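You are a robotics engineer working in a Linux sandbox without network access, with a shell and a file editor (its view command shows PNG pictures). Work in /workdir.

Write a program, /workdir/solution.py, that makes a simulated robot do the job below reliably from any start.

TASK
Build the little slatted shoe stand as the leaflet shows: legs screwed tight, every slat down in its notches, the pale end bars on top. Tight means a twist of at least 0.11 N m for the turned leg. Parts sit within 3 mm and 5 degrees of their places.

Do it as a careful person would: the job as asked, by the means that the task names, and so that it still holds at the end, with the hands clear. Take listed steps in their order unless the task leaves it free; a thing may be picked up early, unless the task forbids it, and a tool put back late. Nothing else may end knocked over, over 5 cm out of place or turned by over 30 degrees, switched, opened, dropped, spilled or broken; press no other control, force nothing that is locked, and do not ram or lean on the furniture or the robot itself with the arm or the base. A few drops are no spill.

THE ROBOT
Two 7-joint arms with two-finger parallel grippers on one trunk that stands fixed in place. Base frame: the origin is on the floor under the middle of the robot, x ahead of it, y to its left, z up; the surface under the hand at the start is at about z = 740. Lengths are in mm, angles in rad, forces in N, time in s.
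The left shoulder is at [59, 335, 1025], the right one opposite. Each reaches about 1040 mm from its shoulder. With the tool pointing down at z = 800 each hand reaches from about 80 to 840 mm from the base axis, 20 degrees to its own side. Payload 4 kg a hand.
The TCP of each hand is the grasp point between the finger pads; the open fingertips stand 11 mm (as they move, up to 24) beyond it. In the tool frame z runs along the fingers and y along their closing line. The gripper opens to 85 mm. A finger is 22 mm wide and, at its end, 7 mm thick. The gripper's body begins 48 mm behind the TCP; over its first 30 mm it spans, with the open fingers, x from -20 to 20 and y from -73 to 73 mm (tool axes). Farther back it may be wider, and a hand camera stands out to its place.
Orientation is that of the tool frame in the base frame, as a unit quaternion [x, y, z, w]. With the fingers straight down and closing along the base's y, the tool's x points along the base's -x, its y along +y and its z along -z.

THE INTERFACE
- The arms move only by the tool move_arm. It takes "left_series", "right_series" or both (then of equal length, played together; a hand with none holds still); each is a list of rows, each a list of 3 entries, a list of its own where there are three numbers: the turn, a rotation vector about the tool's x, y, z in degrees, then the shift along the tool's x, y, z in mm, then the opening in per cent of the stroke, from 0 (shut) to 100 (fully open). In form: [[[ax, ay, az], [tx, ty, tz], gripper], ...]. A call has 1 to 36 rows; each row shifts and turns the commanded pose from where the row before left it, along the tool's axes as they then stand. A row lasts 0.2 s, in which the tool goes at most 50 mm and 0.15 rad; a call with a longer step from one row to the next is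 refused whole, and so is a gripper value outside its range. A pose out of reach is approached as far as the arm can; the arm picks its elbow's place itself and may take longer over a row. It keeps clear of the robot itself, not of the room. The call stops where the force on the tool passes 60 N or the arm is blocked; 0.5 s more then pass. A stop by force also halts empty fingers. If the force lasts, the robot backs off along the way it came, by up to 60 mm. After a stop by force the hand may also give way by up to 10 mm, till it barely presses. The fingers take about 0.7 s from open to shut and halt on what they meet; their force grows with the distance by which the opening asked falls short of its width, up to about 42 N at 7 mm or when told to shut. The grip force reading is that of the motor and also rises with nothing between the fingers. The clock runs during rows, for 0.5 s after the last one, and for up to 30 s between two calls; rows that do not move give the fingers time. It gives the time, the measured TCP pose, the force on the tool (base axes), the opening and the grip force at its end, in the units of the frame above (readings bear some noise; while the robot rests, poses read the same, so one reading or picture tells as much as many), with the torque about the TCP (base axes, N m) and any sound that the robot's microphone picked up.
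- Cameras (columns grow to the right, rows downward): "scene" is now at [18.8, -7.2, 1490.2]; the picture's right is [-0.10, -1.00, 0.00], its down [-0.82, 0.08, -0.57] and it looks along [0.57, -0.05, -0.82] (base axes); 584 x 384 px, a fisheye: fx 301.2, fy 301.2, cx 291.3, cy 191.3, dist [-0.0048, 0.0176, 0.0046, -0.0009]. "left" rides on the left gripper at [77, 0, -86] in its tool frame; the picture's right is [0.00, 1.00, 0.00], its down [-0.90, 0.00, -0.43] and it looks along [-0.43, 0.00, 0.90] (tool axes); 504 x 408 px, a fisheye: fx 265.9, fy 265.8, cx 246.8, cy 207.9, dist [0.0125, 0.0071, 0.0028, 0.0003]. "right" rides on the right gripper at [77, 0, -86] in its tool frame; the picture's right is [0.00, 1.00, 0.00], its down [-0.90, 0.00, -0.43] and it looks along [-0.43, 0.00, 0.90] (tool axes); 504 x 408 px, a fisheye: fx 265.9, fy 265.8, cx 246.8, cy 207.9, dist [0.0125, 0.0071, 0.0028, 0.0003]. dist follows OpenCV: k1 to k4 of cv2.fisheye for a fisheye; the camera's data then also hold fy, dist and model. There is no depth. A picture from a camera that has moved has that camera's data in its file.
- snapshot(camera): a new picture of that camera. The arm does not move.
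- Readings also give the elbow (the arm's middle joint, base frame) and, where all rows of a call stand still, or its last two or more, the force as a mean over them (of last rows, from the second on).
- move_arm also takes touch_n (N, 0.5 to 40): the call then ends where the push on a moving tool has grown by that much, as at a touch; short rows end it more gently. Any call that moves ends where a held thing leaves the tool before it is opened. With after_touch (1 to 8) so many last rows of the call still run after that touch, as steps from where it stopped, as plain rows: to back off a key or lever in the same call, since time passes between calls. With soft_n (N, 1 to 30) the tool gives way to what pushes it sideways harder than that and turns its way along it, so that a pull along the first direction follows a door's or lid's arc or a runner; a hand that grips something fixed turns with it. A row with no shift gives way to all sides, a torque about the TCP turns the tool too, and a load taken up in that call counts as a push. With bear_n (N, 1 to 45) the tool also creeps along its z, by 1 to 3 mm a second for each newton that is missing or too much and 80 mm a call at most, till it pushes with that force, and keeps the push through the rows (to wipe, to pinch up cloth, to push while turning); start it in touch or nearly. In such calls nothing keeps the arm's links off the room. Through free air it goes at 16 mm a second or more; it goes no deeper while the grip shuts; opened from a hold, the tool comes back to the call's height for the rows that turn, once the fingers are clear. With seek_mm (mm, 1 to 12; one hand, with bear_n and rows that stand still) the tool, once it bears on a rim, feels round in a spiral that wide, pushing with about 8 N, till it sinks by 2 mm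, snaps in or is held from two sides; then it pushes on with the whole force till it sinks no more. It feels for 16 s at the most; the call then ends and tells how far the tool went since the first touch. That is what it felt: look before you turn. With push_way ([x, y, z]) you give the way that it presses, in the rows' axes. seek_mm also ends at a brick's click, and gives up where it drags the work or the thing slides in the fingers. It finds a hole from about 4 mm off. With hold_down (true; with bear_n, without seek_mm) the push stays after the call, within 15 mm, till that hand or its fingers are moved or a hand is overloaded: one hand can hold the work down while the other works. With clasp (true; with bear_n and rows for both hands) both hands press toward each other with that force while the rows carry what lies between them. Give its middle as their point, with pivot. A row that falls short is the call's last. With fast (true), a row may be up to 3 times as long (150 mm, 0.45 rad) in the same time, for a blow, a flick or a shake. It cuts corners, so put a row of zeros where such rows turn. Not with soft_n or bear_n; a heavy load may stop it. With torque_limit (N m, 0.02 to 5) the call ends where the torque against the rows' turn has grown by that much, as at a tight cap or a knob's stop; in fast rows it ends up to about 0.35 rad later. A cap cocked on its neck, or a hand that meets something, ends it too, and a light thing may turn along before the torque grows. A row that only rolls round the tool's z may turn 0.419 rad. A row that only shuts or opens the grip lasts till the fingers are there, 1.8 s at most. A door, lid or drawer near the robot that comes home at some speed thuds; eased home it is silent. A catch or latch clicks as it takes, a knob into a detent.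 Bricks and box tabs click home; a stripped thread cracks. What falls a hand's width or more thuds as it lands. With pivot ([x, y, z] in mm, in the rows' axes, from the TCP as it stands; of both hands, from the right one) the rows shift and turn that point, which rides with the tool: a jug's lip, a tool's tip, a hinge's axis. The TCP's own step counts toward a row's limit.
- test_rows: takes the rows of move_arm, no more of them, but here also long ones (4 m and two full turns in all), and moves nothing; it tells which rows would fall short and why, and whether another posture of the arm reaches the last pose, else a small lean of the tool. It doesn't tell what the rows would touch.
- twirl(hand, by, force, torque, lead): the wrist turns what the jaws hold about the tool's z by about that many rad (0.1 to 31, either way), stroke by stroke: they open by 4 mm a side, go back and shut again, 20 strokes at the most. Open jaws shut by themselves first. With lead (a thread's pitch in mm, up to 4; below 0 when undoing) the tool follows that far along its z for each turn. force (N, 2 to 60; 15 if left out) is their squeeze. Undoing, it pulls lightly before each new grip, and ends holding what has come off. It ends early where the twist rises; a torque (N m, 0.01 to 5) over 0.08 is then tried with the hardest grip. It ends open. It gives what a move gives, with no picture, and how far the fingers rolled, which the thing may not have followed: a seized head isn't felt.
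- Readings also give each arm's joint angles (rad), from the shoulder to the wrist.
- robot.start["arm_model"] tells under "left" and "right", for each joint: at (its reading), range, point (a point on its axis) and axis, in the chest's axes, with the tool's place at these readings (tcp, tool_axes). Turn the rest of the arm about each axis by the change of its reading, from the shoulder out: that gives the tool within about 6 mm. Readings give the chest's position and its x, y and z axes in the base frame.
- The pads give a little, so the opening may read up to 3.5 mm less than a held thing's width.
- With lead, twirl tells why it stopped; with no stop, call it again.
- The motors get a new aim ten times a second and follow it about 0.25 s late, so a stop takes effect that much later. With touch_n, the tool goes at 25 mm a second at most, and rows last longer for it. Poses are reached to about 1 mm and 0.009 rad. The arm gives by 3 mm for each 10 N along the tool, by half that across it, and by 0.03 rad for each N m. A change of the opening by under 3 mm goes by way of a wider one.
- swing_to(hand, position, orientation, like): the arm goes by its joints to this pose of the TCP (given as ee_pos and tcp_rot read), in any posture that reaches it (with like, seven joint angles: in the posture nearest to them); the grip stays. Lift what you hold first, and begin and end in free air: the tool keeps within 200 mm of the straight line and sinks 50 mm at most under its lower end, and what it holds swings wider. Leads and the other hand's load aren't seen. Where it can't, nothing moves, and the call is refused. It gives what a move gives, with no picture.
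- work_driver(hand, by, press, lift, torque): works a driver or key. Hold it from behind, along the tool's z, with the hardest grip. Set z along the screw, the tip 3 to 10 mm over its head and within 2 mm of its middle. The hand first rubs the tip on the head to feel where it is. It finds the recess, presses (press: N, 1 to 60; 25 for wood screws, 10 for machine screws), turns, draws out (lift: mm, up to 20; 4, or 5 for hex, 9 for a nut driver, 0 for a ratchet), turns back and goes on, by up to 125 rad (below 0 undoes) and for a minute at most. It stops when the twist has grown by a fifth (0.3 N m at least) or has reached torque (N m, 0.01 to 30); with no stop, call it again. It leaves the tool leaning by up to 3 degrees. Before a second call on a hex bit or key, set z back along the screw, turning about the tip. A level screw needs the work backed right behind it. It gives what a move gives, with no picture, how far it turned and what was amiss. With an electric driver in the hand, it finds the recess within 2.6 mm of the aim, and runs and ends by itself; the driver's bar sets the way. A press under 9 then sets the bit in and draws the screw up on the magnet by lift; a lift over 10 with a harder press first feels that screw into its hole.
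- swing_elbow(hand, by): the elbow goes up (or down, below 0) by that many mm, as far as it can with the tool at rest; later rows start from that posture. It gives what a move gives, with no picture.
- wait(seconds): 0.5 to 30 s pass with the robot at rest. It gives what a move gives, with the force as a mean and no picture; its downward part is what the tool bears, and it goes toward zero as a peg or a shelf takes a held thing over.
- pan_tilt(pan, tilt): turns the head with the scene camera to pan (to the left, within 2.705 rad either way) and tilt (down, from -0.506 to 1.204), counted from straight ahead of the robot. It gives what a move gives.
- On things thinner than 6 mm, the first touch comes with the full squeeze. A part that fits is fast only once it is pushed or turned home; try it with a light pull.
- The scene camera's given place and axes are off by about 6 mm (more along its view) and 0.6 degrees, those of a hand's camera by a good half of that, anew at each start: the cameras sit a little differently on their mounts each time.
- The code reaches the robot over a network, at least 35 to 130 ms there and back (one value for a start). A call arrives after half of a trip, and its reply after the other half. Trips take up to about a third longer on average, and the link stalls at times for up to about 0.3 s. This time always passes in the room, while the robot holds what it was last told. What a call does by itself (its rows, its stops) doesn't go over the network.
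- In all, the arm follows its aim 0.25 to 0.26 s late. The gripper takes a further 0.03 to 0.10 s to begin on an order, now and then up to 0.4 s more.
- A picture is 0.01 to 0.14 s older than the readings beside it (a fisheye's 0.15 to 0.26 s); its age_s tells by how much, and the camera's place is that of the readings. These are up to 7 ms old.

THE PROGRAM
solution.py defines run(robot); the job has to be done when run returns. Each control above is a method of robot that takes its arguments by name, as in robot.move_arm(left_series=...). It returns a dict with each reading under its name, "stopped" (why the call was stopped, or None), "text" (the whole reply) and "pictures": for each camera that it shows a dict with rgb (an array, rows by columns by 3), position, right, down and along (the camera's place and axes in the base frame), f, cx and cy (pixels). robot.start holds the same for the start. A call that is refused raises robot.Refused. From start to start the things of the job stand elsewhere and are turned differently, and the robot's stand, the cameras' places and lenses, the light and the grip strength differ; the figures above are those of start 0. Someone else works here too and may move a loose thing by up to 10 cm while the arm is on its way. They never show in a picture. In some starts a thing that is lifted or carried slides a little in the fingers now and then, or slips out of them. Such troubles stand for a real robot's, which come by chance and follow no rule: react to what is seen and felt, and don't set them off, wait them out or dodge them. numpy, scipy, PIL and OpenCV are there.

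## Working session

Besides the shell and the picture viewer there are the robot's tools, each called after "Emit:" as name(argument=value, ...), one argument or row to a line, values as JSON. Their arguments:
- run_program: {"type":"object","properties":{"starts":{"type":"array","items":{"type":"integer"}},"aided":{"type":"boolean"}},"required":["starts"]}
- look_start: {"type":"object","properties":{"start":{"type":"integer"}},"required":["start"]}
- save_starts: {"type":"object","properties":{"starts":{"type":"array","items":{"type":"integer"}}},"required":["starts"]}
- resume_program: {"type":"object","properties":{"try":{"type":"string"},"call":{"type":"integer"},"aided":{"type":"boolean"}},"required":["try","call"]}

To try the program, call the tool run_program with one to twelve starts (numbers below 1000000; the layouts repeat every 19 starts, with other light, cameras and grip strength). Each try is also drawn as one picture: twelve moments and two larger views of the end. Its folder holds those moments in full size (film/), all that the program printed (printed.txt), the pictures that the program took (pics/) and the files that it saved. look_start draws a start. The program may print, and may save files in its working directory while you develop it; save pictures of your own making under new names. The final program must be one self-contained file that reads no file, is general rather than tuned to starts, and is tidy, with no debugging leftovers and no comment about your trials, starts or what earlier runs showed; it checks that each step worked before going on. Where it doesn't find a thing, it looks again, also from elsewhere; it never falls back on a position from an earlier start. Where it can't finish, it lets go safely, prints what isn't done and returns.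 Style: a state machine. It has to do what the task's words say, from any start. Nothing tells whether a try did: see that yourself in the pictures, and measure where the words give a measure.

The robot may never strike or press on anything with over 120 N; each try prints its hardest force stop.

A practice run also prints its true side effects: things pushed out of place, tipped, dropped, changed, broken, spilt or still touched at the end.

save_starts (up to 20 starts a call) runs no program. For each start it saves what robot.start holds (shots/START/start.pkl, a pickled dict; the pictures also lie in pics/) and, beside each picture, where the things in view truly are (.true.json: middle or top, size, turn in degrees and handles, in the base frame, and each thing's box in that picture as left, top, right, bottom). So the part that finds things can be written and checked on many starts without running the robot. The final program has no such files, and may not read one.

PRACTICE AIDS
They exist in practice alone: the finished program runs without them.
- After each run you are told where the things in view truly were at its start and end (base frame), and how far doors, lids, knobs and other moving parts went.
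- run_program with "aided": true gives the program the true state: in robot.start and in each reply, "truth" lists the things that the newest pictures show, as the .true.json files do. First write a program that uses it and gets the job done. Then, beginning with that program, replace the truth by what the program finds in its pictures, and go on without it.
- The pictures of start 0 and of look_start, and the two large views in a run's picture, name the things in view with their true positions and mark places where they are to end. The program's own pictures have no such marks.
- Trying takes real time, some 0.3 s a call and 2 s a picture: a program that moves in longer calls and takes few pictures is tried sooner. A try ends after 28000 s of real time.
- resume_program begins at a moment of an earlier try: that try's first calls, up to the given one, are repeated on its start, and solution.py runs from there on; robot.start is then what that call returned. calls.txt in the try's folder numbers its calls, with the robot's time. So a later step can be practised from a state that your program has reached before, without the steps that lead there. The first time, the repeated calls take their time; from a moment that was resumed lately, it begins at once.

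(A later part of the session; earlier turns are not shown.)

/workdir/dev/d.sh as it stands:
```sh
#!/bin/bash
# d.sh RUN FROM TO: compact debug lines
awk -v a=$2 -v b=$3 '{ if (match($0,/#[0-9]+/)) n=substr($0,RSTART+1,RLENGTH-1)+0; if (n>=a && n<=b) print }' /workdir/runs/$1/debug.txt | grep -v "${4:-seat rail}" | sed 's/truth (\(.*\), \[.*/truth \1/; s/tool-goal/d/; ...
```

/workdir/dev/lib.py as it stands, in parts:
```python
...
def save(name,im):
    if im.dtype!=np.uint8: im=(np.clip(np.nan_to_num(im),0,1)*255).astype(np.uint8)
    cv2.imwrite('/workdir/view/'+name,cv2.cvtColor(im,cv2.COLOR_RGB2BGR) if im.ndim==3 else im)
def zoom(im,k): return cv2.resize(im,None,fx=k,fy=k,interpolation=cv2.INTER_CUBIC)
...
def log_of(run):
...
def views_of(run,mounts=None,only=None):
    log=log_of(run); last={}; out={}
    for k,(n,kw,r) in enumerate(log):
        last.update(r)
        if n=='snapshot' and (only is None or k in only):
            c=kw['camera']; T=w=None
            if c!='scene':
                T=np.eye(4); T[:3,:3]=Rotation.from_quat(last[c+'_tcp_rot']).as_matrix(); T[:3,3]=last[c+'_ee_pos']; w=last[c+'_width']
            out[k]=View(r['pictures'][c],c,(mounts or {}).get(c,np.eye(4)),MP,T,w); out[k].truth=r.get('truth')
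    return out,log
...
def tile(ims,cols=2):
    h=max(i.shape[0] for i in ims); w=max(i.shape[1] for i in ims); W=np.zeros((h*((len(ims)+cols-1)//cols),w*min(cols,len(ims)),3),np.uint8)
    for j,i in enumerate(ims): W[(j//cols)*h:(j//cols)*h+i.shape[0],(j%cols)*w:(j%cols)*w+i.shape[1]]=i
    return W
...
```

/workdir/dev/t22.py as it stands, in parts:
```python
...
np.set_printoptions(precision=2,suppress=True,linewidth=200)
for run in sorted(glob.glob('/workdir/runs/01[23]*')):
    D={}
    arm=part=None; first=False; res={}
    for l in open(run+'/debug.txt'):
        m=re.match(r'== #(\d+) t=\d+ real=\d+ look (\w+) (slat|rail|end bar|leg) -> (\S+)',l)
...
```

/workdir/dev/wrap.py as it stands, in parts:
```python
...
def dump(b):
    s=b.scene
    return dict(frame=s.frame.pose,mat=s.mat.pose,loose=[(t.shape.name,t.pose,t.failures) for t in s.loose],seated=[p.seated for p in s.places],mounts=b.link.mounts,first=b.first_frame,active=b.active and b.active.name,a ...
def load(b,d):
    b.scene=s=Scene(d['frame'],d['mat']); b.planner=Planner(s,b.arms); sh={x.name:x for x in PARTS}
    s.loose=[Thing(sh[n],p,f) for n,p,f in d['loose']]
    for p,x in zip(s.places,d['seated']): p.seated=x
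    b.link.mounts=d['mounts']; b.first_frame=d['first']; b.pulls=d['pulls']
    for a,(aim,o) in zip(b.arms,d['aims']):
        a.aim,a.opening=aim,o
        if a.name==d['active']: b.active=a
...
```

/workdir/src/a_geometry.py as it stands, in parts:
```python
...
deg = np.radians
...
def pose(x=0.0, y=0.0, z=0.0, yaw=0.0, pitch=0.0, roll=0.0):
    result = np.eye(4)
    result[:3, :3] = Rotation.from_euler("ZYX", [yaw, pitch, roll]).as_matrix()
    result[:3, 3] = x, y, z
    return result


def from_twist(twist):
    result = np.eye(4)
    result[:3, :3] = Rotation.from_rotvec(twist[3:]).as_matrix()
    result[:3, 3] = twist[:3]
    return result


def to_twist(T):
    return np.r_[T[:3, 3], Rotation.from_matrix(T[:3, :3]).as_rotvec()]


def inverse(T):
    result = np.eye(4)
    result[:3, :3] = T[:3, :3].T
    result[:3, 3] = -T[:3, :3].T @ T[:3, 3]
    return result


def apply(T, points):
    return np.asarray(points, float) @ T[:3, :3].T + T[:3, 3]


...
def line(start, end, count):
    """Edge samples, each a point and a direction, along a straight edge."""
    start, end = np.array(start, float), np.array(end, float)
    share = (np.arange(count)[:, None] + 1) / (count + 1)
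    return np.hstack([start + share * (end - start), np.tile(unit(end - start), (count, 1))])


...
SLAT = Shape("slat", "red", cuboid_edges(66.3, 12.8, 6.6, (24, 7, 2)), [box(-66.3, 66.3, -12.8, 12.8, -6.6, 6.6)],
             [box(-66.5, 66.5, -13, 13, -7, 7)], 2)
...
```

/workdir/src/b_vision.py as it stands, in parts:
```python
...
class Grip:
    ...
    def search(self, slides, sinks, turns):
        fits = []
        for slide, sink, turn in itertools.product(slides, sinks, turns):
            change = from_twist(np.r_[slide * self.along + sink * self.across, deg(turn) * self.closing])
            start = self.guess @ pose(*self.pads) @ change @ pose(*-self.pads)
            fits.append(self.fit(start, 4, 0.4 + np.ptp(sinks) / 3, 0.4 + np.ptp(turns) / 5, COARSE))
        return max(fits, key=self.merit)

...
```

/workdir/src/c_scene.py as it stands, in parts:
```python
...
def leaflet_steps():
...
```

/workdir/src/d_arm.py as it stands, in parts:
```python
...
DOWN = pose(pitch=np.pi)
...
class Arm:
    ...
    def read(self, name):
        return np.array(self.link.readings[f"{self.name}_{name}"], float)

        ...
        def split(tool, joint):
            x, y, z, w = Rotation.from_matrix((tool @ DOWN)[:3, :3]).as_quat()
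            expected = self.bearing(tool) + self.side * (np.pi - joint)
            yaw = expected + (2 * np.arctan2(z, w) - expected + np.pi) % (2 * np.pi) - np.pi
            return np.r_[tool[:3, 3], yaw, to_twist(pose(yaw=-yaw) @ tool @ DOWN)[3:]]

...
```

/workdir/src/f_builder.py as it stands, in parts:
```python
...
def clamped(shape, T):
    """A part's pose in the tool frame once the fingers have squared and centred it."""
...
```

```bash
cd /workdir/dev && cat > t23.py <<'E'
from lib import *
import re
def P(s):
    v=[float(x) for x in s.replace('|',' ').split()]; return pose(*v[:3],*deg(v[3:]))
def TW(s):
    v=np.array([float(x) for x in s.replace('|',' ').split()]); return np.r_[v[:3],deg(v[3:])]
rows=[]
places={p.name:p for st in leaflet_steps() for p in st}
for run in sorted(glob.glob('/workdir/runs/01[23]*')):
    log=log_of(run.split('/')[-1]); last={}; tools=[]
    for n,kw,r in log:
        last.update({k:v for k,v in r.items() if k.endswith(('ee_pos','tcp_rot'))}); d={}
        for a in('left','right'):
            T=np.eye(4); T[:3,:3]=Rotation.from_quat(last[a+'_tcp_rot']).as_matrix(); T[:3,3]=last[a+'_ee_pos']; d[a]=T
        tools.append(d)
    del log
    st=None; place=None
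    for l in open(run+'/debug.txt'):
        m=re.match(r'== #(\d+) t=\d+ real=\d+ (\w+)',l)
        if m: st=m.group(2)
        m=re.match(r'== #(\d+) .* look (\w+) .*? -> (.*?) part',l)
        if m: arm=m.group(2); place=places.get(m.group(3)); k=0
        if place is None or place.shape is not SLAT: continue
        m=re.match(r'\s+#\d+ measure (\S+) (.*?) change',l)
        if m: M=inverse(DOWN)@P(m.group(2)); H=clamped(SLAT,M); C=None
        if st!='insert': continue
        m=re.match(r'\s+#(\d+) as_before (\S+) (.*?) change (.*?) mid',l)
        if m: C=TW(m.group(4))
        m=re.match(r'\s+#(\d+) fit frame \S+ n\d+ (.*?) moved',l)
        if m: F=P(m.group(2)); R=[]; hv=int(m.group(1)); new=True
        m=re.match(r'\s+#(\d+) fit rail \S+ n\d+ (.*?) moved',l)
        if m: R.append(P(m.group(2)))
        m=re.match(r'\s+#(\d+) feel (\w+) tool-goal \[\s*(\S+)\s+(\S+)\s+([^\]\s]+)',l)
        if m:
            n=int(m.group(1)); h=float(m.group(5))-(5 if new else 6)
            if not new: rows[-1]['h2']=h; continue
            new=False; T=F@place.pose
            if len(R)==2:
                near,far=(apply(r,(s*place.pose[0,3],0,0)) for s,r in zip((-1,1),R)); T=pose(*(near+far)[:2]/2,T[2,3],np.arctan2(*(near-far)[1::-1]))
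            tool=tools[n-1][arm]
            if (inverse(T)@tool@H)[0,0]<0: T=T@pose(yaw=np.pi)
            cam=np.sign((inverse(T)@tool)[0,0]); ys=np.sign((inverse(T)@tool)[1,1])
            def off(X): t=to_twist(inverse(T)@tool@X); return np.array([t[0]*cam,t[1]*ys,np.degrees(t[5])])
            rows.append(dict(run=run[-11:],arm=arm,n=n,hv=hv,place=place.name,k=k,h=h,h2=h,a=off(H),m=off(M),c=off(H@from_twist(C)) if C is not None else off(M)*np.nan,pitch=np.degrees(C[4]) if C is not None else np.nan)); k+=1
pickle.dump(rows,open('ins.pkl','wb'))
E
OMP_NUM_THREADS=1 python t23.py && cat > t24.py <<'E'
import pickle,numpy as np,cv2
rows=[r for r in pickle.load(open('ins.pkl','rb')) if r['k']<8]
im=np.full((420,1260,3),255,np.uint8)
for j,key in enumerate('amc'):
    o=np.array([210+420*j,210])
    for g in range(-3,4):
        cv2.line(im,(o[0]+g*65,10),(o[0]+g*65,410),(220,220,220) if g else (120,120,120)); cv2.line(im,(o[0]-200,210+g*65),(o[0]+200,210+g*65),(220,220,220) if g else (120,120,120))
    for r in rows:
        v=r[key]
        if np.isnan(v[0]): continue
        col=(0,160,0) if r['h']<1.6 else (255,100,0) if r['h2']<1.6 else (0,0,255)
        cv2.circle(im,(int(o[0]+65*np.clip(v[1],-3,3)),int(o[1]-65*np.clip(v[0],-3,3))),3,col,-1 if 'upper' in r['place'] else 1)
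    cv2.putText(im,key,(o[0]-200,20),0,.7,(0,0,0),2)
cv2.imwrite('/workdir/view/m.png',im)
print(len(rows))
E
python t24.py
```

```text
325
```

View /workdir/view/m.png

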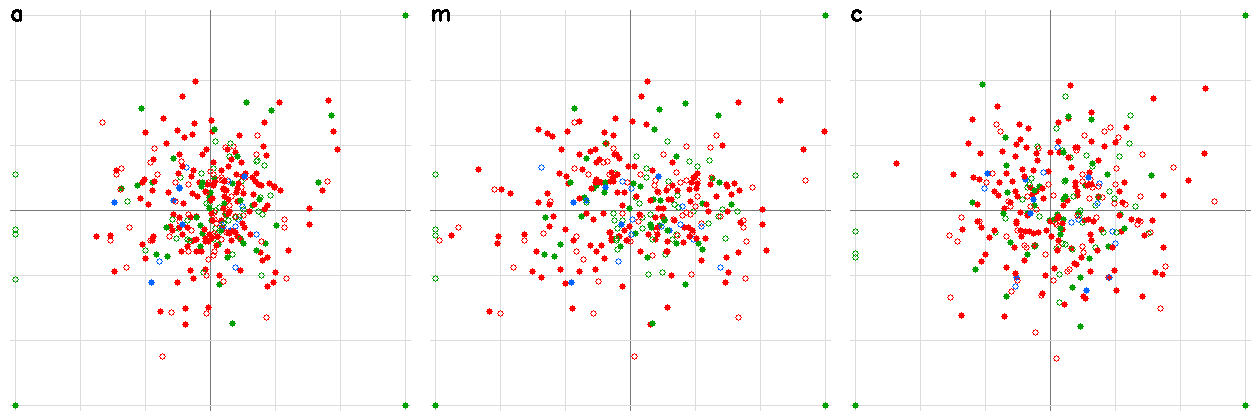

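```bash
cd /workdir && grep -l seek_mm dev/*.py runs/*/debug.txt runs/*/printed.txt runs/*/calls.txt 2>/dev/null; grep -h -i "seek\|felt" runs/00[2-9]*/printed.txt runs/00[2-9]*/debug.txt 2>/dev/null | cut -c1-300 | head; ls dev; cat dev/x1.py | head -40
```

```text
dev/x1.py
seek 2 0 0
      seek t 138.2 [4.89 1.41 0.33] F [-3.1  0.6  5.8] T [-0.01  0.02 -0.28] w 25.9
seek 0 2 0
      seek t 162.1 [4.13 1.62 0.03] F [-0.8  2.1  7.1] T [-0.02  0.07  0.13] w 25.9
seek -2.2 -2 0
      seek t 186.2 [ 0.68 -1.44  2.13] F [-0.5 -0.3  6.6] T [-0.05  0.07  0.15] w 25.9
seek 1.5 1.5 1.2
      seek t 256.1 [ 0.8   0.54 -0.27] F [-0.3 -1.1  1.9] T [ 0.01  0.14 -0.13] w 25.9
a1.py
a10.py
a11.py
a12.py
a2.py
a3.py
a4.py
a5.py
a6.py
a7.py
a8.py
a9.py
base.py
base2.py
build.sh
cal0.pkl
cal007.pkl
cal11.pkl
cal14.pkl
cal15.pkl
cal5.pkl
cal8.pkl
col.py
d.sh
e1.py
e2.py
e3.py
e4.py
e5.py
ed.py
g1.py
ins.pkl
lib.py
m2.py
m3.py
m4.py
m5.py
m_frame.py
mont.py
o1.txt
o2.txt
s.py
sc0.pkl
sc11.pkl
sc14.pkl
sc15.pkl
sc5.pkl
sc8.pkl
t1.py
t10.py
t11.py
t12.py
t13.py
t14.py
t15.py
t16.py
t17.py
t18.py
t19.py
t2.py
t20.py
t21.py
t22.py
t23.py
t24.py
t3.py
t4.py
t5.py
t6.py
t7.py
t8.py
t9.py
tk.py
v.py
wrap.py
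x0.pkl
x1.py
x2.py

def tr(view_reply,p):
    t=min((t for t in view_reply['truth'] if t['name']=='slat'),key=lambda t:norm(np.array(t['centre'])-p)); return t['centre'],t['yaw'],t['foot_top_z']
def measure_held(self,view,passes=FINE):
    arm=self.plan.arm; guess=view.tool@arm.held.pose
    f=fit([view],SLAT,guess,slack((2,.01,.01),.01),(),FINE)
    dbg('   held',ps(inverse(view.tool@DOWN)@f.pose),'truth',tr(self.link.readings,view.tool[:3,3]),'tool',ps(view.tool@DOWN))
    return Thing(SLAT,guess)
Builder.measure_held=measure_held
def insert(self):
    scene, arm, place = self.scene, self.plan.arm, self.plan.place
    arm.held.pose=inverse(DOWN)@pose(-0.2,0,-20.3)
    self.go(arm, shifted(self.tool_at(scene.target(place)), z=place.depth + HOVER))
    def rep(s): dbg('     ',s,'t %.1f'%self.link.readings['time'],(arm.tool-seat)[:3,3],'F',arm.read('ft_force'),'T',arm.read('torque'),'w',arm.width)
    for how,dx,dy,dyaw in [('none',0,0,0),('seek',2,0,0),('seek',0,2,0),('seek',-2.2,-2,0),('rub',2,0,0),('rub',0,2,0),('rub',-2.2,-2,0),('rub',1.5,1.5,1.2),('seek',1.5,1.5,1.2),('none',0,0,0)]:
        view=arm.view(); part=self.measure_held(view); scene.locate_stand([view],[part])
        seat=self.tool_at(scene.target(place)); aim=turned(shifted(seat,dx,dy),deg(dyaw))
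        dbg(how,dx,dy,dyaw)
        arm.move(shifted(aim, z=place.depth + HOVER), step=5.0)
        arm.play(arm.between(arm.aim, shifted(aim, z=place.depth + 3), 1.0, 0.1)); rep('above')
        arm.sharpen_aim()
        arm.feel(shifted(aim, z=-3), 3.0,1.5); rep('touch')
        z=[[0,0,0],[0,0,0],0]
        if how=='seek':
            r=self.link.call('move_arm',**{arm.name+'_series':[z]*3},bear_n=6,seek_mm=3); arm.take_bearings(); rep('seek')
        if how=='rub':
            for ax in (1,0):
                rows=[z]+[[[0,0,0],(np.eye(3)[ax]*s).tolist(),0] for s in [.7]*4+[-.7]*8+[.7]*4]
                r=self.link.call('move_arm',**{arm.name+'_series':rows},bear_n=4); arm.take_bearings(); rep('rub')
        view=arm.view(); self.measure_held(view)
        arm.move(shifted(arm.aim,z=8),shifted(seat, z=place.depth + HOVER), step=5.0)
    return State.FINISH
Builder.insert=insert
Builder.finish=lambda s:None
```

```bash
cd /workdir && dev/d.sh 013_start16 660 745 "seat rail\|fit " | cut -c1-150; dev/d.sh 013_start8 406 425 | cut -c1-170
```

```text
== #661 t=1546 real=1569 measure 
 #662 measure 0.96 -0.3 0.3 -21.9 | 179.7 9.8 -0 change 1.10 -0.33 0.05 | 0.00 -0.01 -0.29 mid [493.68 417.95 782.72] truth [493, 418, 783], -74
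== #662 t=1546 real=1570 insert 
 #664 as_before 0.67 -0.3 0 -21.9 | 180 9.8 -0 change -0.58 -0.09 -0.09 | -0.00 0.09 -0.22 mid [645.76 24.47 943.88] truth [645, 25, 940], -89
 #667 feel True d [0.63 0.73 9.56] rot [ 0.09 -0.14 -0.22] F [-0.1 -0.8 0.8] T [ 0.02 0.05 -0.01] z 957.1 stretch 660 q7 -25/-41
 #669 as_before 0.72 -0.3 0 -21.9 | 180 9.8 -0 change -0.47 0.27 -0.05 | 0.00 0.21 0.24 mid [645.86 24.67 944.58] truth [645, 25, 940], -89
 #672 feel True d [0.68 0.73 9.45] rot [ 0.09 -0.27 -0.23] F [-0.3 -0.3 1.4] T [0.04 0.06 0.01] z 957 stretch 661 q7 -25/-41
 #674 as_before 0.72 -0.3 0 -21.9 | 180 9.8 -0 change 0.31 0.18 -0.03 | -0.00 0.22 0.22 mid [644.26 24.57 944.78] truth [644, 25, 941], -89
 #677 feel True d [-0.31 0.92 9.25] rot [-0.06 -0.14 0.19] F [ 0.5 -0.2 1. ] T [-0.02 0.03 0.03] z 956.8 stretch 659 q7 -24/-41
 #679 as_before 0.71 -0.3 0 -21.9 | 180 9.8 -0 change 0.43 0.08 -0.01 | 0.00 0.18 0.19 mid [644.56 23.71 943.88] truth [644, 24, 940], -90
 #682 feel True d [-0.34 0.34 9.75] rot [-0.06 -0.14 0.17] F [-1. 0. 0.8] T [0.03 0.05 0.03] z 957.3 stretch 660 q7 -25/-41
== #683 t=1579 real=1605 measure 
 #685 measure 0.86 0.4 0.5 -21.9 | -179.9 9.8 0 change -0.71 -0.52 -0.11 | 0.00 0.02 0.12 mid [490.95 417.23 783.2 ] truth [491, 417, 779], -73
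== #685 t=1584 real=1609 insert 
 #687 as_before 0.71 0.4 0 -21.9 | -180 9.8 0 change 0.30 0.22 -0.04 | -0.00 0.22 0.24 mid [643.79 23.61 945.08] truth [644, 24, 941], -90
 #690 feel True d [0.19 0.69 9.24] rot [-0.05 -0.16 0.15] F [0.6 0.1 1. ] T [0.02 0.05 0.03] z 956.9 stretch 661 q7 -25/-41
 #692 as_before 0.72 0.4 0 -21.9 | -180 9.8 0 change 0.17 0.14 -0.11 | 0.00 0.58 0.14 mid [645.49 22.71 944.88] truth [646, 23, 941], -90
 #695 feel True d [-0.75 1.18 9.14] rot [-0.04 -0.04 0.07] F [0.1 0.4 0.9] T [0. 0.07 0.05] z 956.8 stretch 660 q7 -25/-41
 #697 as_before 0.77 0.4 0 -21.9 | -180 9.8 0 change 0.06 -0.05 -0.12 | 0.00 0.72 0.19 mid [643.89 22.31 944.68] truth [644, 22, 941], -90
 #700 feel True d [-0.62 -0.27 13.94] rot [-0.05 -0.04 0.15] F [ 0.1 -0.4 0.3] T [-0.04 0.02 -0.04] z 961.6 stretch 662 q7 -25/-41
 #702 as_before 0.80 0.4 0 -21.9 | -180 9.8 0 change 0.10 0.22 -0.04 | 0.00 0.01 0.37 mid [644.23 20.91 945.68] truth [644, 21, 942], -90
 #705 feel True d [-0.31 0.8 13.24] rot [-0.04 -0.04 0.08] F [ 0.3 -0.4 0.7] T [ 0.01 -0.01 0.02] z 960.9 stretch 663 q7 -25/-41
== #706 t=1617 real=1645 measure 
 #708 measure 0.75 -0.2 0.5 -22 | -179.9 9.8 0 change 0.64 -0.47 -0.03 | 0.00 -0.01 0.09 mid [492.65 415.97 783.21] truth [492, 415, 777], -73
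== #708 t=1622 real=1649 insert 
 #710 as_before 0.69 -0.2 0 -22 | -180 9.8 0 change 0.25 -0.01 -0.14 | -0.00 0.41 -0.25 mid [644.83 22.9 945.25] truth [645, 23, 938], -90
 #713 feel True d [-0.06 -0.06 12.21] rot [ 0.1 -0.04 -0.21] F [-0.4 -0.7 -0.6] T [-0.01 -0.05 -0.02] z 959.9 stretch 660 q7 -25/-41
 #715 as_before 0.74 -0.2 -0 -22 | -180 9.8 0 change 0.16 0.36 -0.04 | -0.00 0.17 0.13 mid [643.93 25.21 945.55] truth [643, 25, 938], -90
 #718 feel True d [ 1.41 0.77 14.31] rot [0.06 0.08 0.11] F [1.1 0.5 0.7] T [ 0.02 -0.01 0.02] z 962 stretch 660 q7 -25/-41
 #720 as_before 0.73 -0.2 0 -22 | -180 9.8 0 change -1.18 0.34 -0.09 | -0.00 0.09 0.33 mid [641.43 23.6 944.55] truth [641, 24, 938], -90
 #723 feel True d [-0.22 0.38 16.6 ] rot [-0.04 0.08 -0.1 ] F [ 0.8 -0.1 1.4] T [-0.02 0.03 0.02] z 964.3 stretch 663 q7 -25/-41
 #725 as_before 0.82 -0.2 0 -22 | -180 9.8 0 change 0.34 0.18 -0.08 | -0.00 1.08 0.15 mid [644.48 21.58 945.36] truth [644, 21, 939], -89
 #728 feel True d [-0.91 0.42 15.1 ] rot [-0.03 0.08 -0.17] F [ 0. 0. -0.4] T [0. 0.04 0.04] z 962.8 stretch 659 q7 -25/-41
== #729 t=1654 real=1690 measure 
 #731 measure 0.77 0.4 0.8 -21.9 | -179.9 9.8 0 change -0.56 -0.81 -0.03 | 0.00 -0.00 0.11 mid [490.71 416.99 783.26] truth [490, 416, 776], -73
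== #731 t=1659 real=1694 insert 
 #736 feel True d [-1.23 0.62 15.57] rot [ 0.19 -0.03 -0.02] F [-0.2 0.5 1.3] T [-0.05 0. -0.04] z 963.3 stretch 664 q7 -25/-41
 #741 feel True d [-0.94 -0.5 16.37] rot [ 0.2 0.08 -0.11] F [ 0. -0.1 0.9] T [0.02 0.04 0.02] z 964.1 stretch 664 q7 -25/-41
 #406 fit end bar 1.00 n105 516.2 -277.8 755.3 | -0.3 0 0 moved 0.10 -0.90 -0.51 | 0.01 -0.05 0.09
 #406 fit end bar 1.00 n105 516.3 -277.8 755.5 | -0.3 -0 -0 moved 0.03 0.00 -0.00 | -0.00 -0.00 0.00
== #406 t=807 real=851 choose 
== #406 t=807 real=856 look left leg -> 465.4 -96.5 749 | 90 -0 -0 part 513.5 316 749 | -0 0 0 grasp 0 0 122 | -150 -0 0 open 50
 #409 fit leg 0.88 n80 513.2 316 749.2 | -0 -0.2 0.2 moved -0.30 -0.04 0.16 | 0.16 -0.17 -0.00
 #409 fit leg 0.87 n80 512.8 315.7 749 | 0 -0 0 moved -0.35 -0.31 0.00 | 0.01 -0.01 0.00
== #409 t=819 real=862 grasp 
 #412 feel False d [-1.91 -1.36 0.6 ] rot [-0.08 -0.15 -0.02] F [-0.8 -0.3 -0.5] T [0.01 0. 0.02] z 871.6 stretch 479 q7 -26/-43
== #414 t=829 real=868 measure 
 #415 measure 0.89 -3.9 -0.3 -120.4 | 0 -0.2 -0.1 change -1.06 0.01 2.00 | -0.04 -0.35 0.00 mid [513.39 316.29 860.2 ] truth [513, 316, 858], 179
== #415 t=829 real=870 set_down 
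 #417 feel True d [-1.01 0.05 12.02] rot [-0.22 0.03 0.02] F [ 0.2 -0.3 0. ] T [-0.02 0. 0.03] z 875.4 stretch 608 q7 -47/-57
>> #418 set_down: the spot isn't free
== #418 t=838 real=877 recover 
== #418 t=838 real=877 set_down 
 #420 feel True d [-1.3 -0.49 12.12] rot [-0.04 0.13 0.02] F [ 0.3 -1.3 0.1] T [ 0.01 -0.01 -0.01] z 875.5 stretch 676 q7 30/28
>> #421 set_down: the spot isn't free
== #421 t=845 real=883 recover 
== #421 t=845 real=883 set_down 
 #423 feel True d [-1.05 -0.19 12.12] rot [-0.04 0.13 0.02] F [0.8 0.4 0.4] T [ 0.02 -0.01 0.01] z 875.5 stretch 551 q7 38/40
>> #424 set_down: the spot isn't free
== #424 t=851 real=888 recover 
== #424 t=851 real=888 set_down 
```

```bash
cd /workdir/dev && python - <<'E'
s=open('t23.py').read()
s=s.replace("""        if m: C=TW(m.group(4))
""","""        if m:
            C=TW(m.group(4)); mm=re.search(r'mid \\[(.*?)\\] truth \\(\\[(.*?)\\]',l); E=np.array(mm.group(1).split(),float)-np.array(mm.group(2).split(','),float)
""")
s=s.replace("C=None\n","C=None; E=None\n").replace("rows.append(dict(","if C is None: rows.append(dict(k=99)); continue\n            rows.append(dict(E=E,")
s=s.replace("m=re.match(r'== #(\\d+) .* look (\\w+) .*? -> (.*?) part',l)","m=re.match(r'== #(\\d+) .* look (\\w+) .*?-> (.*?) part',l)")
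open('t23.py','w').write(s)
s=open('t24.py').read()
s=s.replace("r['h']<1.6","r['h']-r['E'][2]<2.0").replace("r['h2']<1.6","r['h2']-r['E'][2]<2.0")
s+='''
for r in rows:
    if r['k']==0: print(r['run'][-2:],r['arm'][0],r['hv'],r['place'][0]+r['place'][-1],'dz%.0f'%r['E'][2],'h%.1f/%.1f'%(r['h']-r['E'][2],r['h2']-r['E'][2]),end=' | ') if abs(r['E'][2])>1.5 else None
ok=lambda r: r['h2']-r['E'][2]<2.0
f=[r for r in rows if r['k']==0]; print(); print('first',sum(map(ok,f)),len(f),'all',sum(map(ok,rows)),len(rows))
'''
open('t24.py','w').write(s)
E
OMP_NUM_THREADS=1 python t23.py && python t24.py; grep -A3 "^rub" ../runs/00*/debug.txt | cut -c1-160 | head -20;  grep -A5 "^rub" ../runs/00*/debug.txt | grep "rub t" | cut -c1-160
```

```text
313
10 l 628 u6 dz4 h3.2/3.2 | 16 l 423 u6 dz2 h2.4/2.4 | 16 l 486 u6 dz4 h3.2/3.2 | 16 l 646 u6 dz3 h-1.7/-2.2 | 16 l 664 u5 dz4 h0.7/0.7 | t4 r 444 u6 dz2 h1.0/-0.4 | t5 r 125 l3 dz3 h2.2/2.2 | t8 r 212 l3 dz3 h3.4/3.4 | 
first 76 125 all 121 313
../runs/008_start3/debug.txt:rub 2 0 0
../runs/008_start3/debug.txt-      above t 191.8 [1.34 0.44 3.63] F [ 0.  -0.3  0.2] T [ 0.02 -0.01  0.01] w 25.9
../runs/008_start3/debug.txt-   #40 feel True tool-goal [-0.76  0.44  5.23] rot [ 0.01 -0.04 -0.37] F [-0.6 -0.2  0.8] T [ 0.   -0.05  0.05] z 811.5 stretch 607
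../runs/008_start3/debug.txt-      touch t 193.1 [1.24 0.44 2.23] F [-0.6 -0.2  0.8] T [ 0.   -0.05  0.05] w 25.9
--
../runs/008_start3/debug.txt:rub 0 2 0
../runs/008_start3/debug.txt-      above t 206.5 [-1.07  2.42  7.33] F [-1.  -0.9  2.4] T [ 0.04 -0.11  0.01] w 25.9
../runs/008_start3/debug.txt-   #48 feel True tool-goal [-1.17  0.22  9.93] rot [-0.33 -0.04 -0.35] F [-0.5  0.   0.8] T [ 0.04 -0.03  0.03] z 816.2 stretch 606
../runs/008_start3/debug.txt-      touch t 207.8 [-1.17  2.22  6.93] F [-0.5  0.   0.8] T [ 0.04 -0.03  0.03] w 25.9
--
../runs/008_start3/debug.txt:rub -2.2 -2 0
../runs/008_start3/debug.txt-      above t 221.2 [-2.66 -0.89  6.43] F [ 0.   0.4 -0.1] T [-0.04  0.    0.  ] w 25.9
../runs/008_start3/debug.txt-   #56 feel True tool-goal [-0.26  1.11  5.33] rot [-0.1   0.3   0.01] F [ 0.4  0.6 -0.2] T [ 0.   -0.06  0.06] z 811.6 stretch 606
../runs/008_start3/debug.txt-      touch t 222.7 [-2.46 -0.89  2.33] F [ 0.4  0.6 -0.2] T [ 0.   -0.06  0.06] w 25.9
--
../runs/008_start3/debug.txt:rub 1.5 1.5 1.2
../runs/008_start3/debug.txt-      above t 236.4 [2.41 1.22 6.13] F [ 0.7 -0.4  0.1] T [-0.01 -0.11 -0.07] w 25.9
../runs/008_start3/debug.txt-   #64 feel True tool-goal [0.71 0.42 9.33] rot [-0.1  -0.16  0.16] F [-0.3 -1.2  1.7] T [-0.02 -0.16 -0.1 ] z 815.6 stretch 609 q7
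../runs/008_start3/debug.txt-      touch t 237.8 [2.21 1.92 6.33] F [-0.3 -1.2  1.7] T [-0.02 -0.16 -0.1 ] w 25.9
../runs/008_start3/debug.txt-      rub t 197.1 [ 2.14 -0.96  1.63] F [ 1.4 -1.4  3.4] T [-0.01 -0.27 -0.03] w 25.9
../runs/008_start3/debug.txt-      rub t 201.1 [ 2.34 -0.76  1.73] F [ 1.2 -1.3  3.5] T [-0.05 -0.2  -0.11] w 25.9
../runs/008_start3/debug.txt-      rub t 211.8 [-0.97  0.42  2.33] F [ 0.6 -1.9  5.2] T [-0.08 -0.09 -0.04] w 25.9
../runs/008_start3/debug.txt-      rub t 215.8 [-0.07  1.42  2.03] F [ 2.3 -1.4  3.4] T [-0.04 -0.21 -0.06] w 25.9
../runs/008_start3/debug.txt-      rub t 226.7 [-4.16 -2.99  2.33] F [0.3 0.3 4.5] T [-0.01 -0.06  0.05] w 25.9
../runs/008_start3/debug.txt-      rub t 230.8 [-4.06 -2.79  2.33] F [0.2 0.6 3.7] T [-0.03 -0.03  0.06] w 25.9
../runs/008_start3/debug.txt-      rub t 241.8 [1.81 2.42 2.23] F [ 0.6 -1.9  1.5] T [-0.06 -0.03 -0.19] w 25.9
../runs/008_start3/debug.txt-      rub t 245.8 [3.31 3.12 1.03] F [ 2.  -1.6  3.2] T [-0.04 -0.24 -0.17] w 25.9
```

View /workdir/view/m.png

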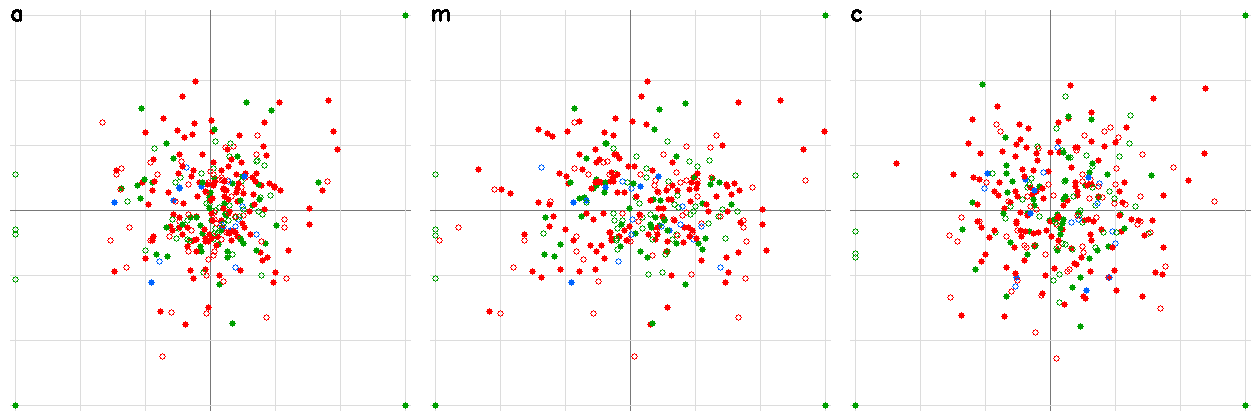

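```bash
cd /workdir/dev && cat > t25.py <<'E'
import pickle,numpy as np,sys
np.set_printoptions(precision=1,suppress=True,linewidth=200)
for r in pickle.load(open('ins.pkl','rb')):
    if r['k']<99 and r['run'].endswith(sys.argv[1]) and sys.argv[2] in r['place']: print(r['hv'],r['arm'][0],r['k'],'h %.1f %.1f'%(r['h'],r['h2']),'a',r['a'],'c',r['c'],'E',r['E'],'p %.1f'%r['pitch'])
E
python t25.py start4 "upper slat 1"; ./d.sh 013_start4 354 358 xx;  ./d.sh 013_start4 670 720 "seat rail\|feel" | tail -22
```

```text
354 r 0 h 5.2 5.2 a [ 0.5  0.4 -0. ] c [ 0.6 -0.  -0.3] E [-0.2 -0.1  0.8] p 0.9
359 r 1 h 6.2 6.2 a [0.4 0.1 0.2] c [ 0.3 -0.5 -0.3] E [0.3 0.5 0.3] p 0.1
364 r 2 h 6.1 6.1 a [ 0.6 -0.5  0.2] c [ 0.5 -1.2 -0.2] E [0.1 0.4 0.8] p 0.1
369 r 3 h 5.2 5.2 a [-0.4  0.3  0.2] c [-0.3 -0.5 -0.1] E [-0.2  0.1  0.6] p 0.3
377 r 4 h 5.1 5.1 a [ 0.6  0.2 -0.1] c [ 1.  -0.4 -0.3] E [-1.  -0.4  0.8] p -0.0
382 r 5 h 6.1 6.1 a [-0.3 -0.1  0. ] c [ 0.2 -0.8 -0.2] E [-0.1 -0.   0.7] p 0.3
387 r 6 h 5.9 5.9 a [ 1.2 -0.5  0. ] c [ 1.4 -1.2 -0.2] E [-0.1  0.3  0.7] p 0.1
392 r 7 h 6.0 6.0 a [-0.3 -0.3 -0.1] c [-0.3 -1.1 -0.2] E [-0.4 -0.1  1.2] p -0.1
400 r 8 h 6.8 6.8 a [ 1.2 -1.7  0.1] c [ 1.  -2.   0.2] E [-0.1  0.5  2. ] p -0.1
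405 r 9 h 5.7 5.7 a [-2.   1.  -0.2] c [-2.3  0.8 -0.5] E [-0.9 -0.2  1.4] p 0.3
410 r 10 h 5.6 5.6 a [-0.7  1.8 -0.1] c [-1.   1.2 -0.2] E [-0.6 -0.   1.2] p 0.3
415 r 11 h 7.4 7.4 a [-1.4 -1.2 -0. ] c [-1.4 -1.6  0.1] E [-0.5  0.5  1.5] p 0.5
465 r 0 h 5.4 5.4 a [ 0.3  0.5 -0.1] c [ 0.3 -0.2 -0.7] E [-0.4 -0.  -0. ] p 0.4
470 r 1 h 4.2 4.2 a [-0.3  0.3 -0.1] c [-0.4 -0.3 -0.5] E [-0.8  0.6  0.2] p 0.7
475 r 2 h 5.1 5.1 a [-0.2  0.  -0. ] c [-0.2 -0.5 -0.4] E [-0.8 -0.2 -0.3] p 0.6
480 r 3 h 5.2 5.2 a [0.3 0.4 0. ] c [ 0.3 -0.1 -0.1] E [-0.8  0.4  0.3] p 1.2
488 r 4 h 5.1 5.1 a [-1.  -0.3 -0.1] c [-0.8 -1.1 -0.4] E [-0.8  0.   0.4] p 0.6
493 r 5 h 4.3 4.3 a [ 0.8  0.9 -0.2] c [ 1.1  0.1 -0.5] E [-0.8 -0.1  0.4] p 0.5
498 r 6 h 5.3 5.3 a [ 0.3 -0.9 -0.1] c [ 0.6 -1.5 -0.4] E [-0.9 -0.3 -0.2] p 0.7
503 r 7 h 4.2 4.2 a [0.  1.5 0. ] c [ 0.2  0.8 -0.2] E [-0.2  0.3  0.1] p 1.2
511 r 8 h 7.7 7.7 a [ 2.1 -1.  -0. ] c [ 2.  -1.4 -0.4] E [-0.  -0.3  2.5] p 0.7
516 r 9 h 5.3 5.3 a [-1.5  0.9  0. ] c [-1.6  0.3 -0.5] E [-0.3  0.1  2.2] p 0.8
521 r 10 h 6.8 6.8 a [-0.5 -3.2 -0.2] c [-0.6 -4.  -0.4] E [-0.4 -0.5  1.4] p 0.8
526 r 11 h 4.1 4.1 a [-0.1  2.  -0. ] c [ 0.1  1.4 -0.3] E [-0.5  0.4  1.9] p -0.1
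569 r 0 h 5.6 5.6 a [-0.9 -0.1  0.1] c [-1.6 -0.7 -0.3] E [ 1.1 -0.3  0.8] p 0.2
574 r 1 h 5.5 5.5 a [ 0.1 -0.4 -0.3] c [-0.7 -1.  -0.6] E [ 0.7 -0.2  0.2] p 0.5
579 r 2 h 5.9 5.9 a [ 0.6  0.7 -0.2] c [-0.3  0.2 -0.5] E [ 0.6 -0.2  0.7] p 0.6
584 r 3 h 5.6 5.6 a [ 1.2 -0.3 -0.2] c [ 0.3 -0.9 -0.5] E [0.6 0.3 0.5] p 0.7
678 r 0 h 5.2 5.2 a [ 0.4 -0.   0.1] c [ 0.9 -0.7 -0.4] E [0.6 0.3 0.2] p 1.1
683 r 1 h 4.4 4.4 a [0.5 0.6 0.2] c [-0.3 -0.1 -0.1] E [ 0.4  0.5 -0.5] p 0.6
688 r 2 h 5.5 5.5 a [ 0.6 -1.4 -0.1] c [ 0.7 -2.4 -0.6] E [0.3 0.2 0.6] p 1.2
697 r 3 h 4.3 4.3 a [0.4 0.7 0.1] c [ 0.9  0.2 -0.1] E [ 0.5  0.3 -0.1] p 1.1
702 r 4 h 4.7 4.7 a [0.7 0.5 0.1] c [ 0.6 -0.3 -0.1] E [ 0.7 -0.3  0.2] p 0.7
707 r 5 h 5.1 5.1 a [1.2 0.  0.2] c [ 1.  -0.5 -0.3] E [0.7 0.2 0.6] p 0.9
712 r 6 h 5.1 5.1 a [-0.9  0.5  0.2] c [-0.8 -0.4 -0.1] E [ 0.4 -0.3  0.6] p 1.0
720 r 7 h 5.7 5.7 a [-1.6 -0.8  0.3] c [-1.6 -1.4  0.1] E [ 1.3 -0.2  0.4] p 0.9
725 r 8 h 5.8 5.8 a [-1.5 -0.5  0.3] c [-2.6 -1.1  0.1] E [ 1.  -0.1  0.6] p 0.4
730 r 9 h 5.6 5.6 a [ 0.4 -1.5 -0.3] c [-0.3 -2.2 -0.4] E [ 0.6 -0.2  0.8] p 0.5
 #354 as_before 0.76 -12.9 0 -19.9 | 180 0.2 -0 change 0.05 0.44 -0.25 | -0.00 0.93 -0.28 mid [ 511.78 -173.09 944.77] truth [512, -173, 944], -92
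 #354 fit frame 0.88 n392 514.7 -62.6 787 | 88.5 -0 -0 moved 0.02 -0.21 0.00 | -0.00 0.00 0.13
 #354 fit rail 0.94 n85 454.3 -60 918.3 | -91.3 0.1 -0.1 moved -1.24 0.04 0.29 | -0.13 0.03 -0.07
 seat rail 1 True -1.14 -0.43 0.29 | -0.13 0.03 0.14
 #354 fit rail 0.95 n102 575.6 -64.8 918.2 | 88.3 -0 -0 moved -0.06 -0.05 0.24 | -0.00 0.01 -0.09
 seat rail 2 True -0.54 -0.93 0.24 | -0.00 0.01 -0.22
 #357 feel True d [ 0.28 -0.97 10.22] rot [-0.34 0.13 0.02] F [ 0.3 -1.3 0.1] T [-0.01 0.01 0. ] z 956 stretch 527 q7 -19/-33
 #697 fit frame 0.94 n379 515.5 -62.1 787 | 88.8 0 0 moved -0.00 -0.84 0.00 | -0.00 0.00 0.01
 #697 fit rail 0.95 n81 454.7 -59.6 918.1 | -91.3 0 -0.1 moved -0.05 -0.04 0.09 | -0.15 0.04 0.04
 #697 fit rail 0.96 n102 576.1 -64.4 918.2 | 88.4 0 0 moved 0.03 0.04 0.23 | 0.01 -0.01 0.02
 #702 as_before 0.80 -11.5 0 -18.9 | 180 0 -0 change -0.11 0.74 0.37 | -0.00 0.68 -0.23 mid [ 512.74 -173.28 945.21] truth [512, -173, 945], -92
 #702 fit frame 0.94 n379 514.7 -62 787 | 88.8 0 0 moved 0.03 0.75 0.00 | 0.00 0.00 0.00
 #702 fit rail 0.96 n81 454 -59.5 918.1 | -91.3 0 -0.1 moved -0.09 -0.04 0.12 | -0.13 0.04 -0.01
 #702 fit rail 0.97 n102 575.4 -64.3 918.2 | 88.4 0 0 moved -0.00 -0.04 0.21 | 0.01 -0.01 -0.04
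 #707 as_before 0.79 -11.5 0 -18.9 | 180 0 -0 change -0.20 0.56 0.00 | -0.00 0.86 -0.53 mid [ 512.74 -170.85 944.61] truth [512, -171, 944], -92
 #707 fit frame 0.95 n380 514.7 -62 787 | 88.7 0 0 moved 0.01 0.06 0.00 | -0.00 0.00 -0.05
 #707 fit rail 0.96 n83 453.9 -59.5 918.1 | -91.4 -0 -0.2 moved 0.05 -0.01 0.08 | -0.16 0.03 -0.07
 #707 fit rail 0.97 n103 575.3 -64.3 918.1 | 88.4 0 0 moved 0.04 0.03 0.13 | 0.00 -0.02 0.01
 #712 as_before 0.83 -11.5 0 -18.9 | 180 0 -0 change 0.15 0.87 0.39 | -0.00 1.02 -0.21 mid [ 512.44 -171.35 945.61] truth [512, -171, 945], -92
 #712 fit frame 0.94 n384 514.8 -62.1 787 | 88.8 0 0 moved -0.05 -0.18 0.00 | -0.00 0.00 0.02
 #712 fit rail 0.94 n85 454.1 -59.6 918.1 | -91.4 0 -0.1 moved 0.01 0.03 0.08 | -0.15 0.03 -0.00
 #712 fit rail 0.96 n103 575.4 -64.3 918.2 | 88.5 0 -0 moved 0.00 0.08 0.17 | -0.01 -0.03 0.08
== #716 t=1563 real=1549 measure 
 #718 measure 0.93 -11.6 -1.4 -18.7 | 179.8 0.2 -0 change 0.12 1.40 0.17 | -0.00 0.17 -0.24 mid [ 337.28 -155.99 786.84] truth [339, -157, 786], 0
== #718 t=1567 real=1553 insert 
 #720 as_before 0.82 -11.6 0 -18.7 | 180 0.2 -0 change -0.06 0.61 0.32 | -0.00 0.87 -0.19 mid [ 512.27 -172.2 946.35] truth [511, -172, 946], -92
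 #720 fit frame 0.93 n384 514.9 -62.2 787 | 88.8 0 0 moved -0.12 -0.05 0.00 | -0.00 0.00 0.01
 #720 fit rail 0.91 n85 454.1 -59.7 918.1 | -91.4 -0 -0.1 moved 0.04 -0.01 0.06 | -0.13 0.03 0.00
 #720 fit rail 0.97 n103 575.4 -64.4 918.1 | 88.5 -0 0 moved 0.04 0.05 0.09 | 0.01 -0.03 0.04
```

```bash
cd /workdir/dev && cat > t26.py <<'E'
from lib import *
run=sys.argv[1]; ks=list(map(int,sys.argv[2:]))
V,log=views_of(run,None,ks); ims=[]
for k in ks:
    im=V[k].rgb; a=zoom(im[70:130,190:310],5); b=zoom(im[270:350,190:310],5); t=np.vstack([a,b]).copy(); cv2.putText(t,str(k),(5,20),0,0.7,(255,255,0),2); ims.append(t)
save('m.png',np.clip(tile(ims,3)*1.3,0,255).astype(np.uint8))
E
OMP_NUM_THREADS=1 python t26.py 013_start4 354 465 678; ./d.sh 013_start4 730 765 "seat rail\|fit rail" | tail -22
```

```text
== #735 t=1592 real=1574 measure 
 #737 measure 1.00 -11.6 -1.4 -18.8 | 179.7 0.2 -0 change 0.01 1.39 -0.02 | -0.00 0.03 -0.29 mid [ 337.34 -156.35 787.94] truth [339, -157, 787], 0
== #737 t=1596 real=1578 insert 
 #739 fit frame 0.93 n385 514.7 -61.9 787 | 88.8 0 0 moved 0.26 0.43 0.00 | 0.00 0.00 0.07
 #742 feel True d [-0.05 0.05 10.58] rot [ 0.12 -0.11 0.05] F [ 0.1 0.6 -0.2] T [-0.01 0.03 0. ] z 955.4 stretch 527 q7 -25/-32
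 #744 fit frame 0.93 n391 515.1 -62.2 787 | 88.8 0 0 moved -0.23 -0.47 0.00 | 0.00 0.00 -0.03
 #747 feel True d [-0.74 -0.06 10.68] rot [ 0.12 0. -0.12] F [ 0.6 -0.2 -0.2] T [ 0. -0.04 0.01] z 955.5 stretch 526 q7 -25/-33
 #749 fit frame 0.93 n389 514.8 -62.1 787 | 88.8 0 0 moved 0.00 0.34 -0.00 | -0.00 0.00 -0.02
 #752 feel True d [-0.45 -0.24 10.57] rot [0.12 0. 0.07] F [-1. 0. -0.3] T [-0.01 -0.03 0.01] z 955.4 stretch 528 q7 -25/-33
 #754 fit frame 0.93 n392 514.8 -62 787 | 88.8 0 0 moved 0.14 -0.04 0.00 | 0.00 0.00 0.03
 #757 feel True d [0.69 0.36 5.57] rot [ 0.12 0. -0.1 ] F [ 0.5 0.5 -0.1] T [ 0. -0.03 0.04] z 950.4 stretch 527 q7 -25/-32
== #757 t=1627 real=1605 verify 
 #761 fit frame 0.90 n621 514.7 -62.2 787 | 88.7 0 0 moved -0.15 0.08 0.00 | 0.00 0.00 -0.05
 #761 fit slat 0.88 n64 512.3 -171.8 930.3 | 178.1 -0.9 0.1 moved -0.59 -0.05 -0.79 | 0.06 -0.86 0.39
 seat upper slat 1 True 0.01 -0.18 -0.79 | 0.01 -0.86 -0.68
>> #761 upper slat 1 is in
== #761 t=1630 real=1608 choose 
== #761 t=1630 real=1609 look right slat -> upper slat 2 part 386.8 -333.7 756 | 89.7 0 -0 grasp -12 -0 20 | 180 -0 0 open 48
 #763 fit slat 0.97 n73 387.1 -334 756.1 | 89.6 1 -0.5 moved -0.25 -0.30 0.14 | -0.45 0.98 -0.13
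 #763 fit slat 0.96 n73 387.1 -334 756 | 89.8 0 -0 moved -0.05 -0.04 0.00 | 0.00 0.00 0.15
 #763 fit slat 0.95 n73 386.4 -334.1 756 | 89.5 0 -0 moved -0.03 0.71 0.00 | -0.00 0.00 -0.29
== #763 t=1636 real=1612 grasp 
```

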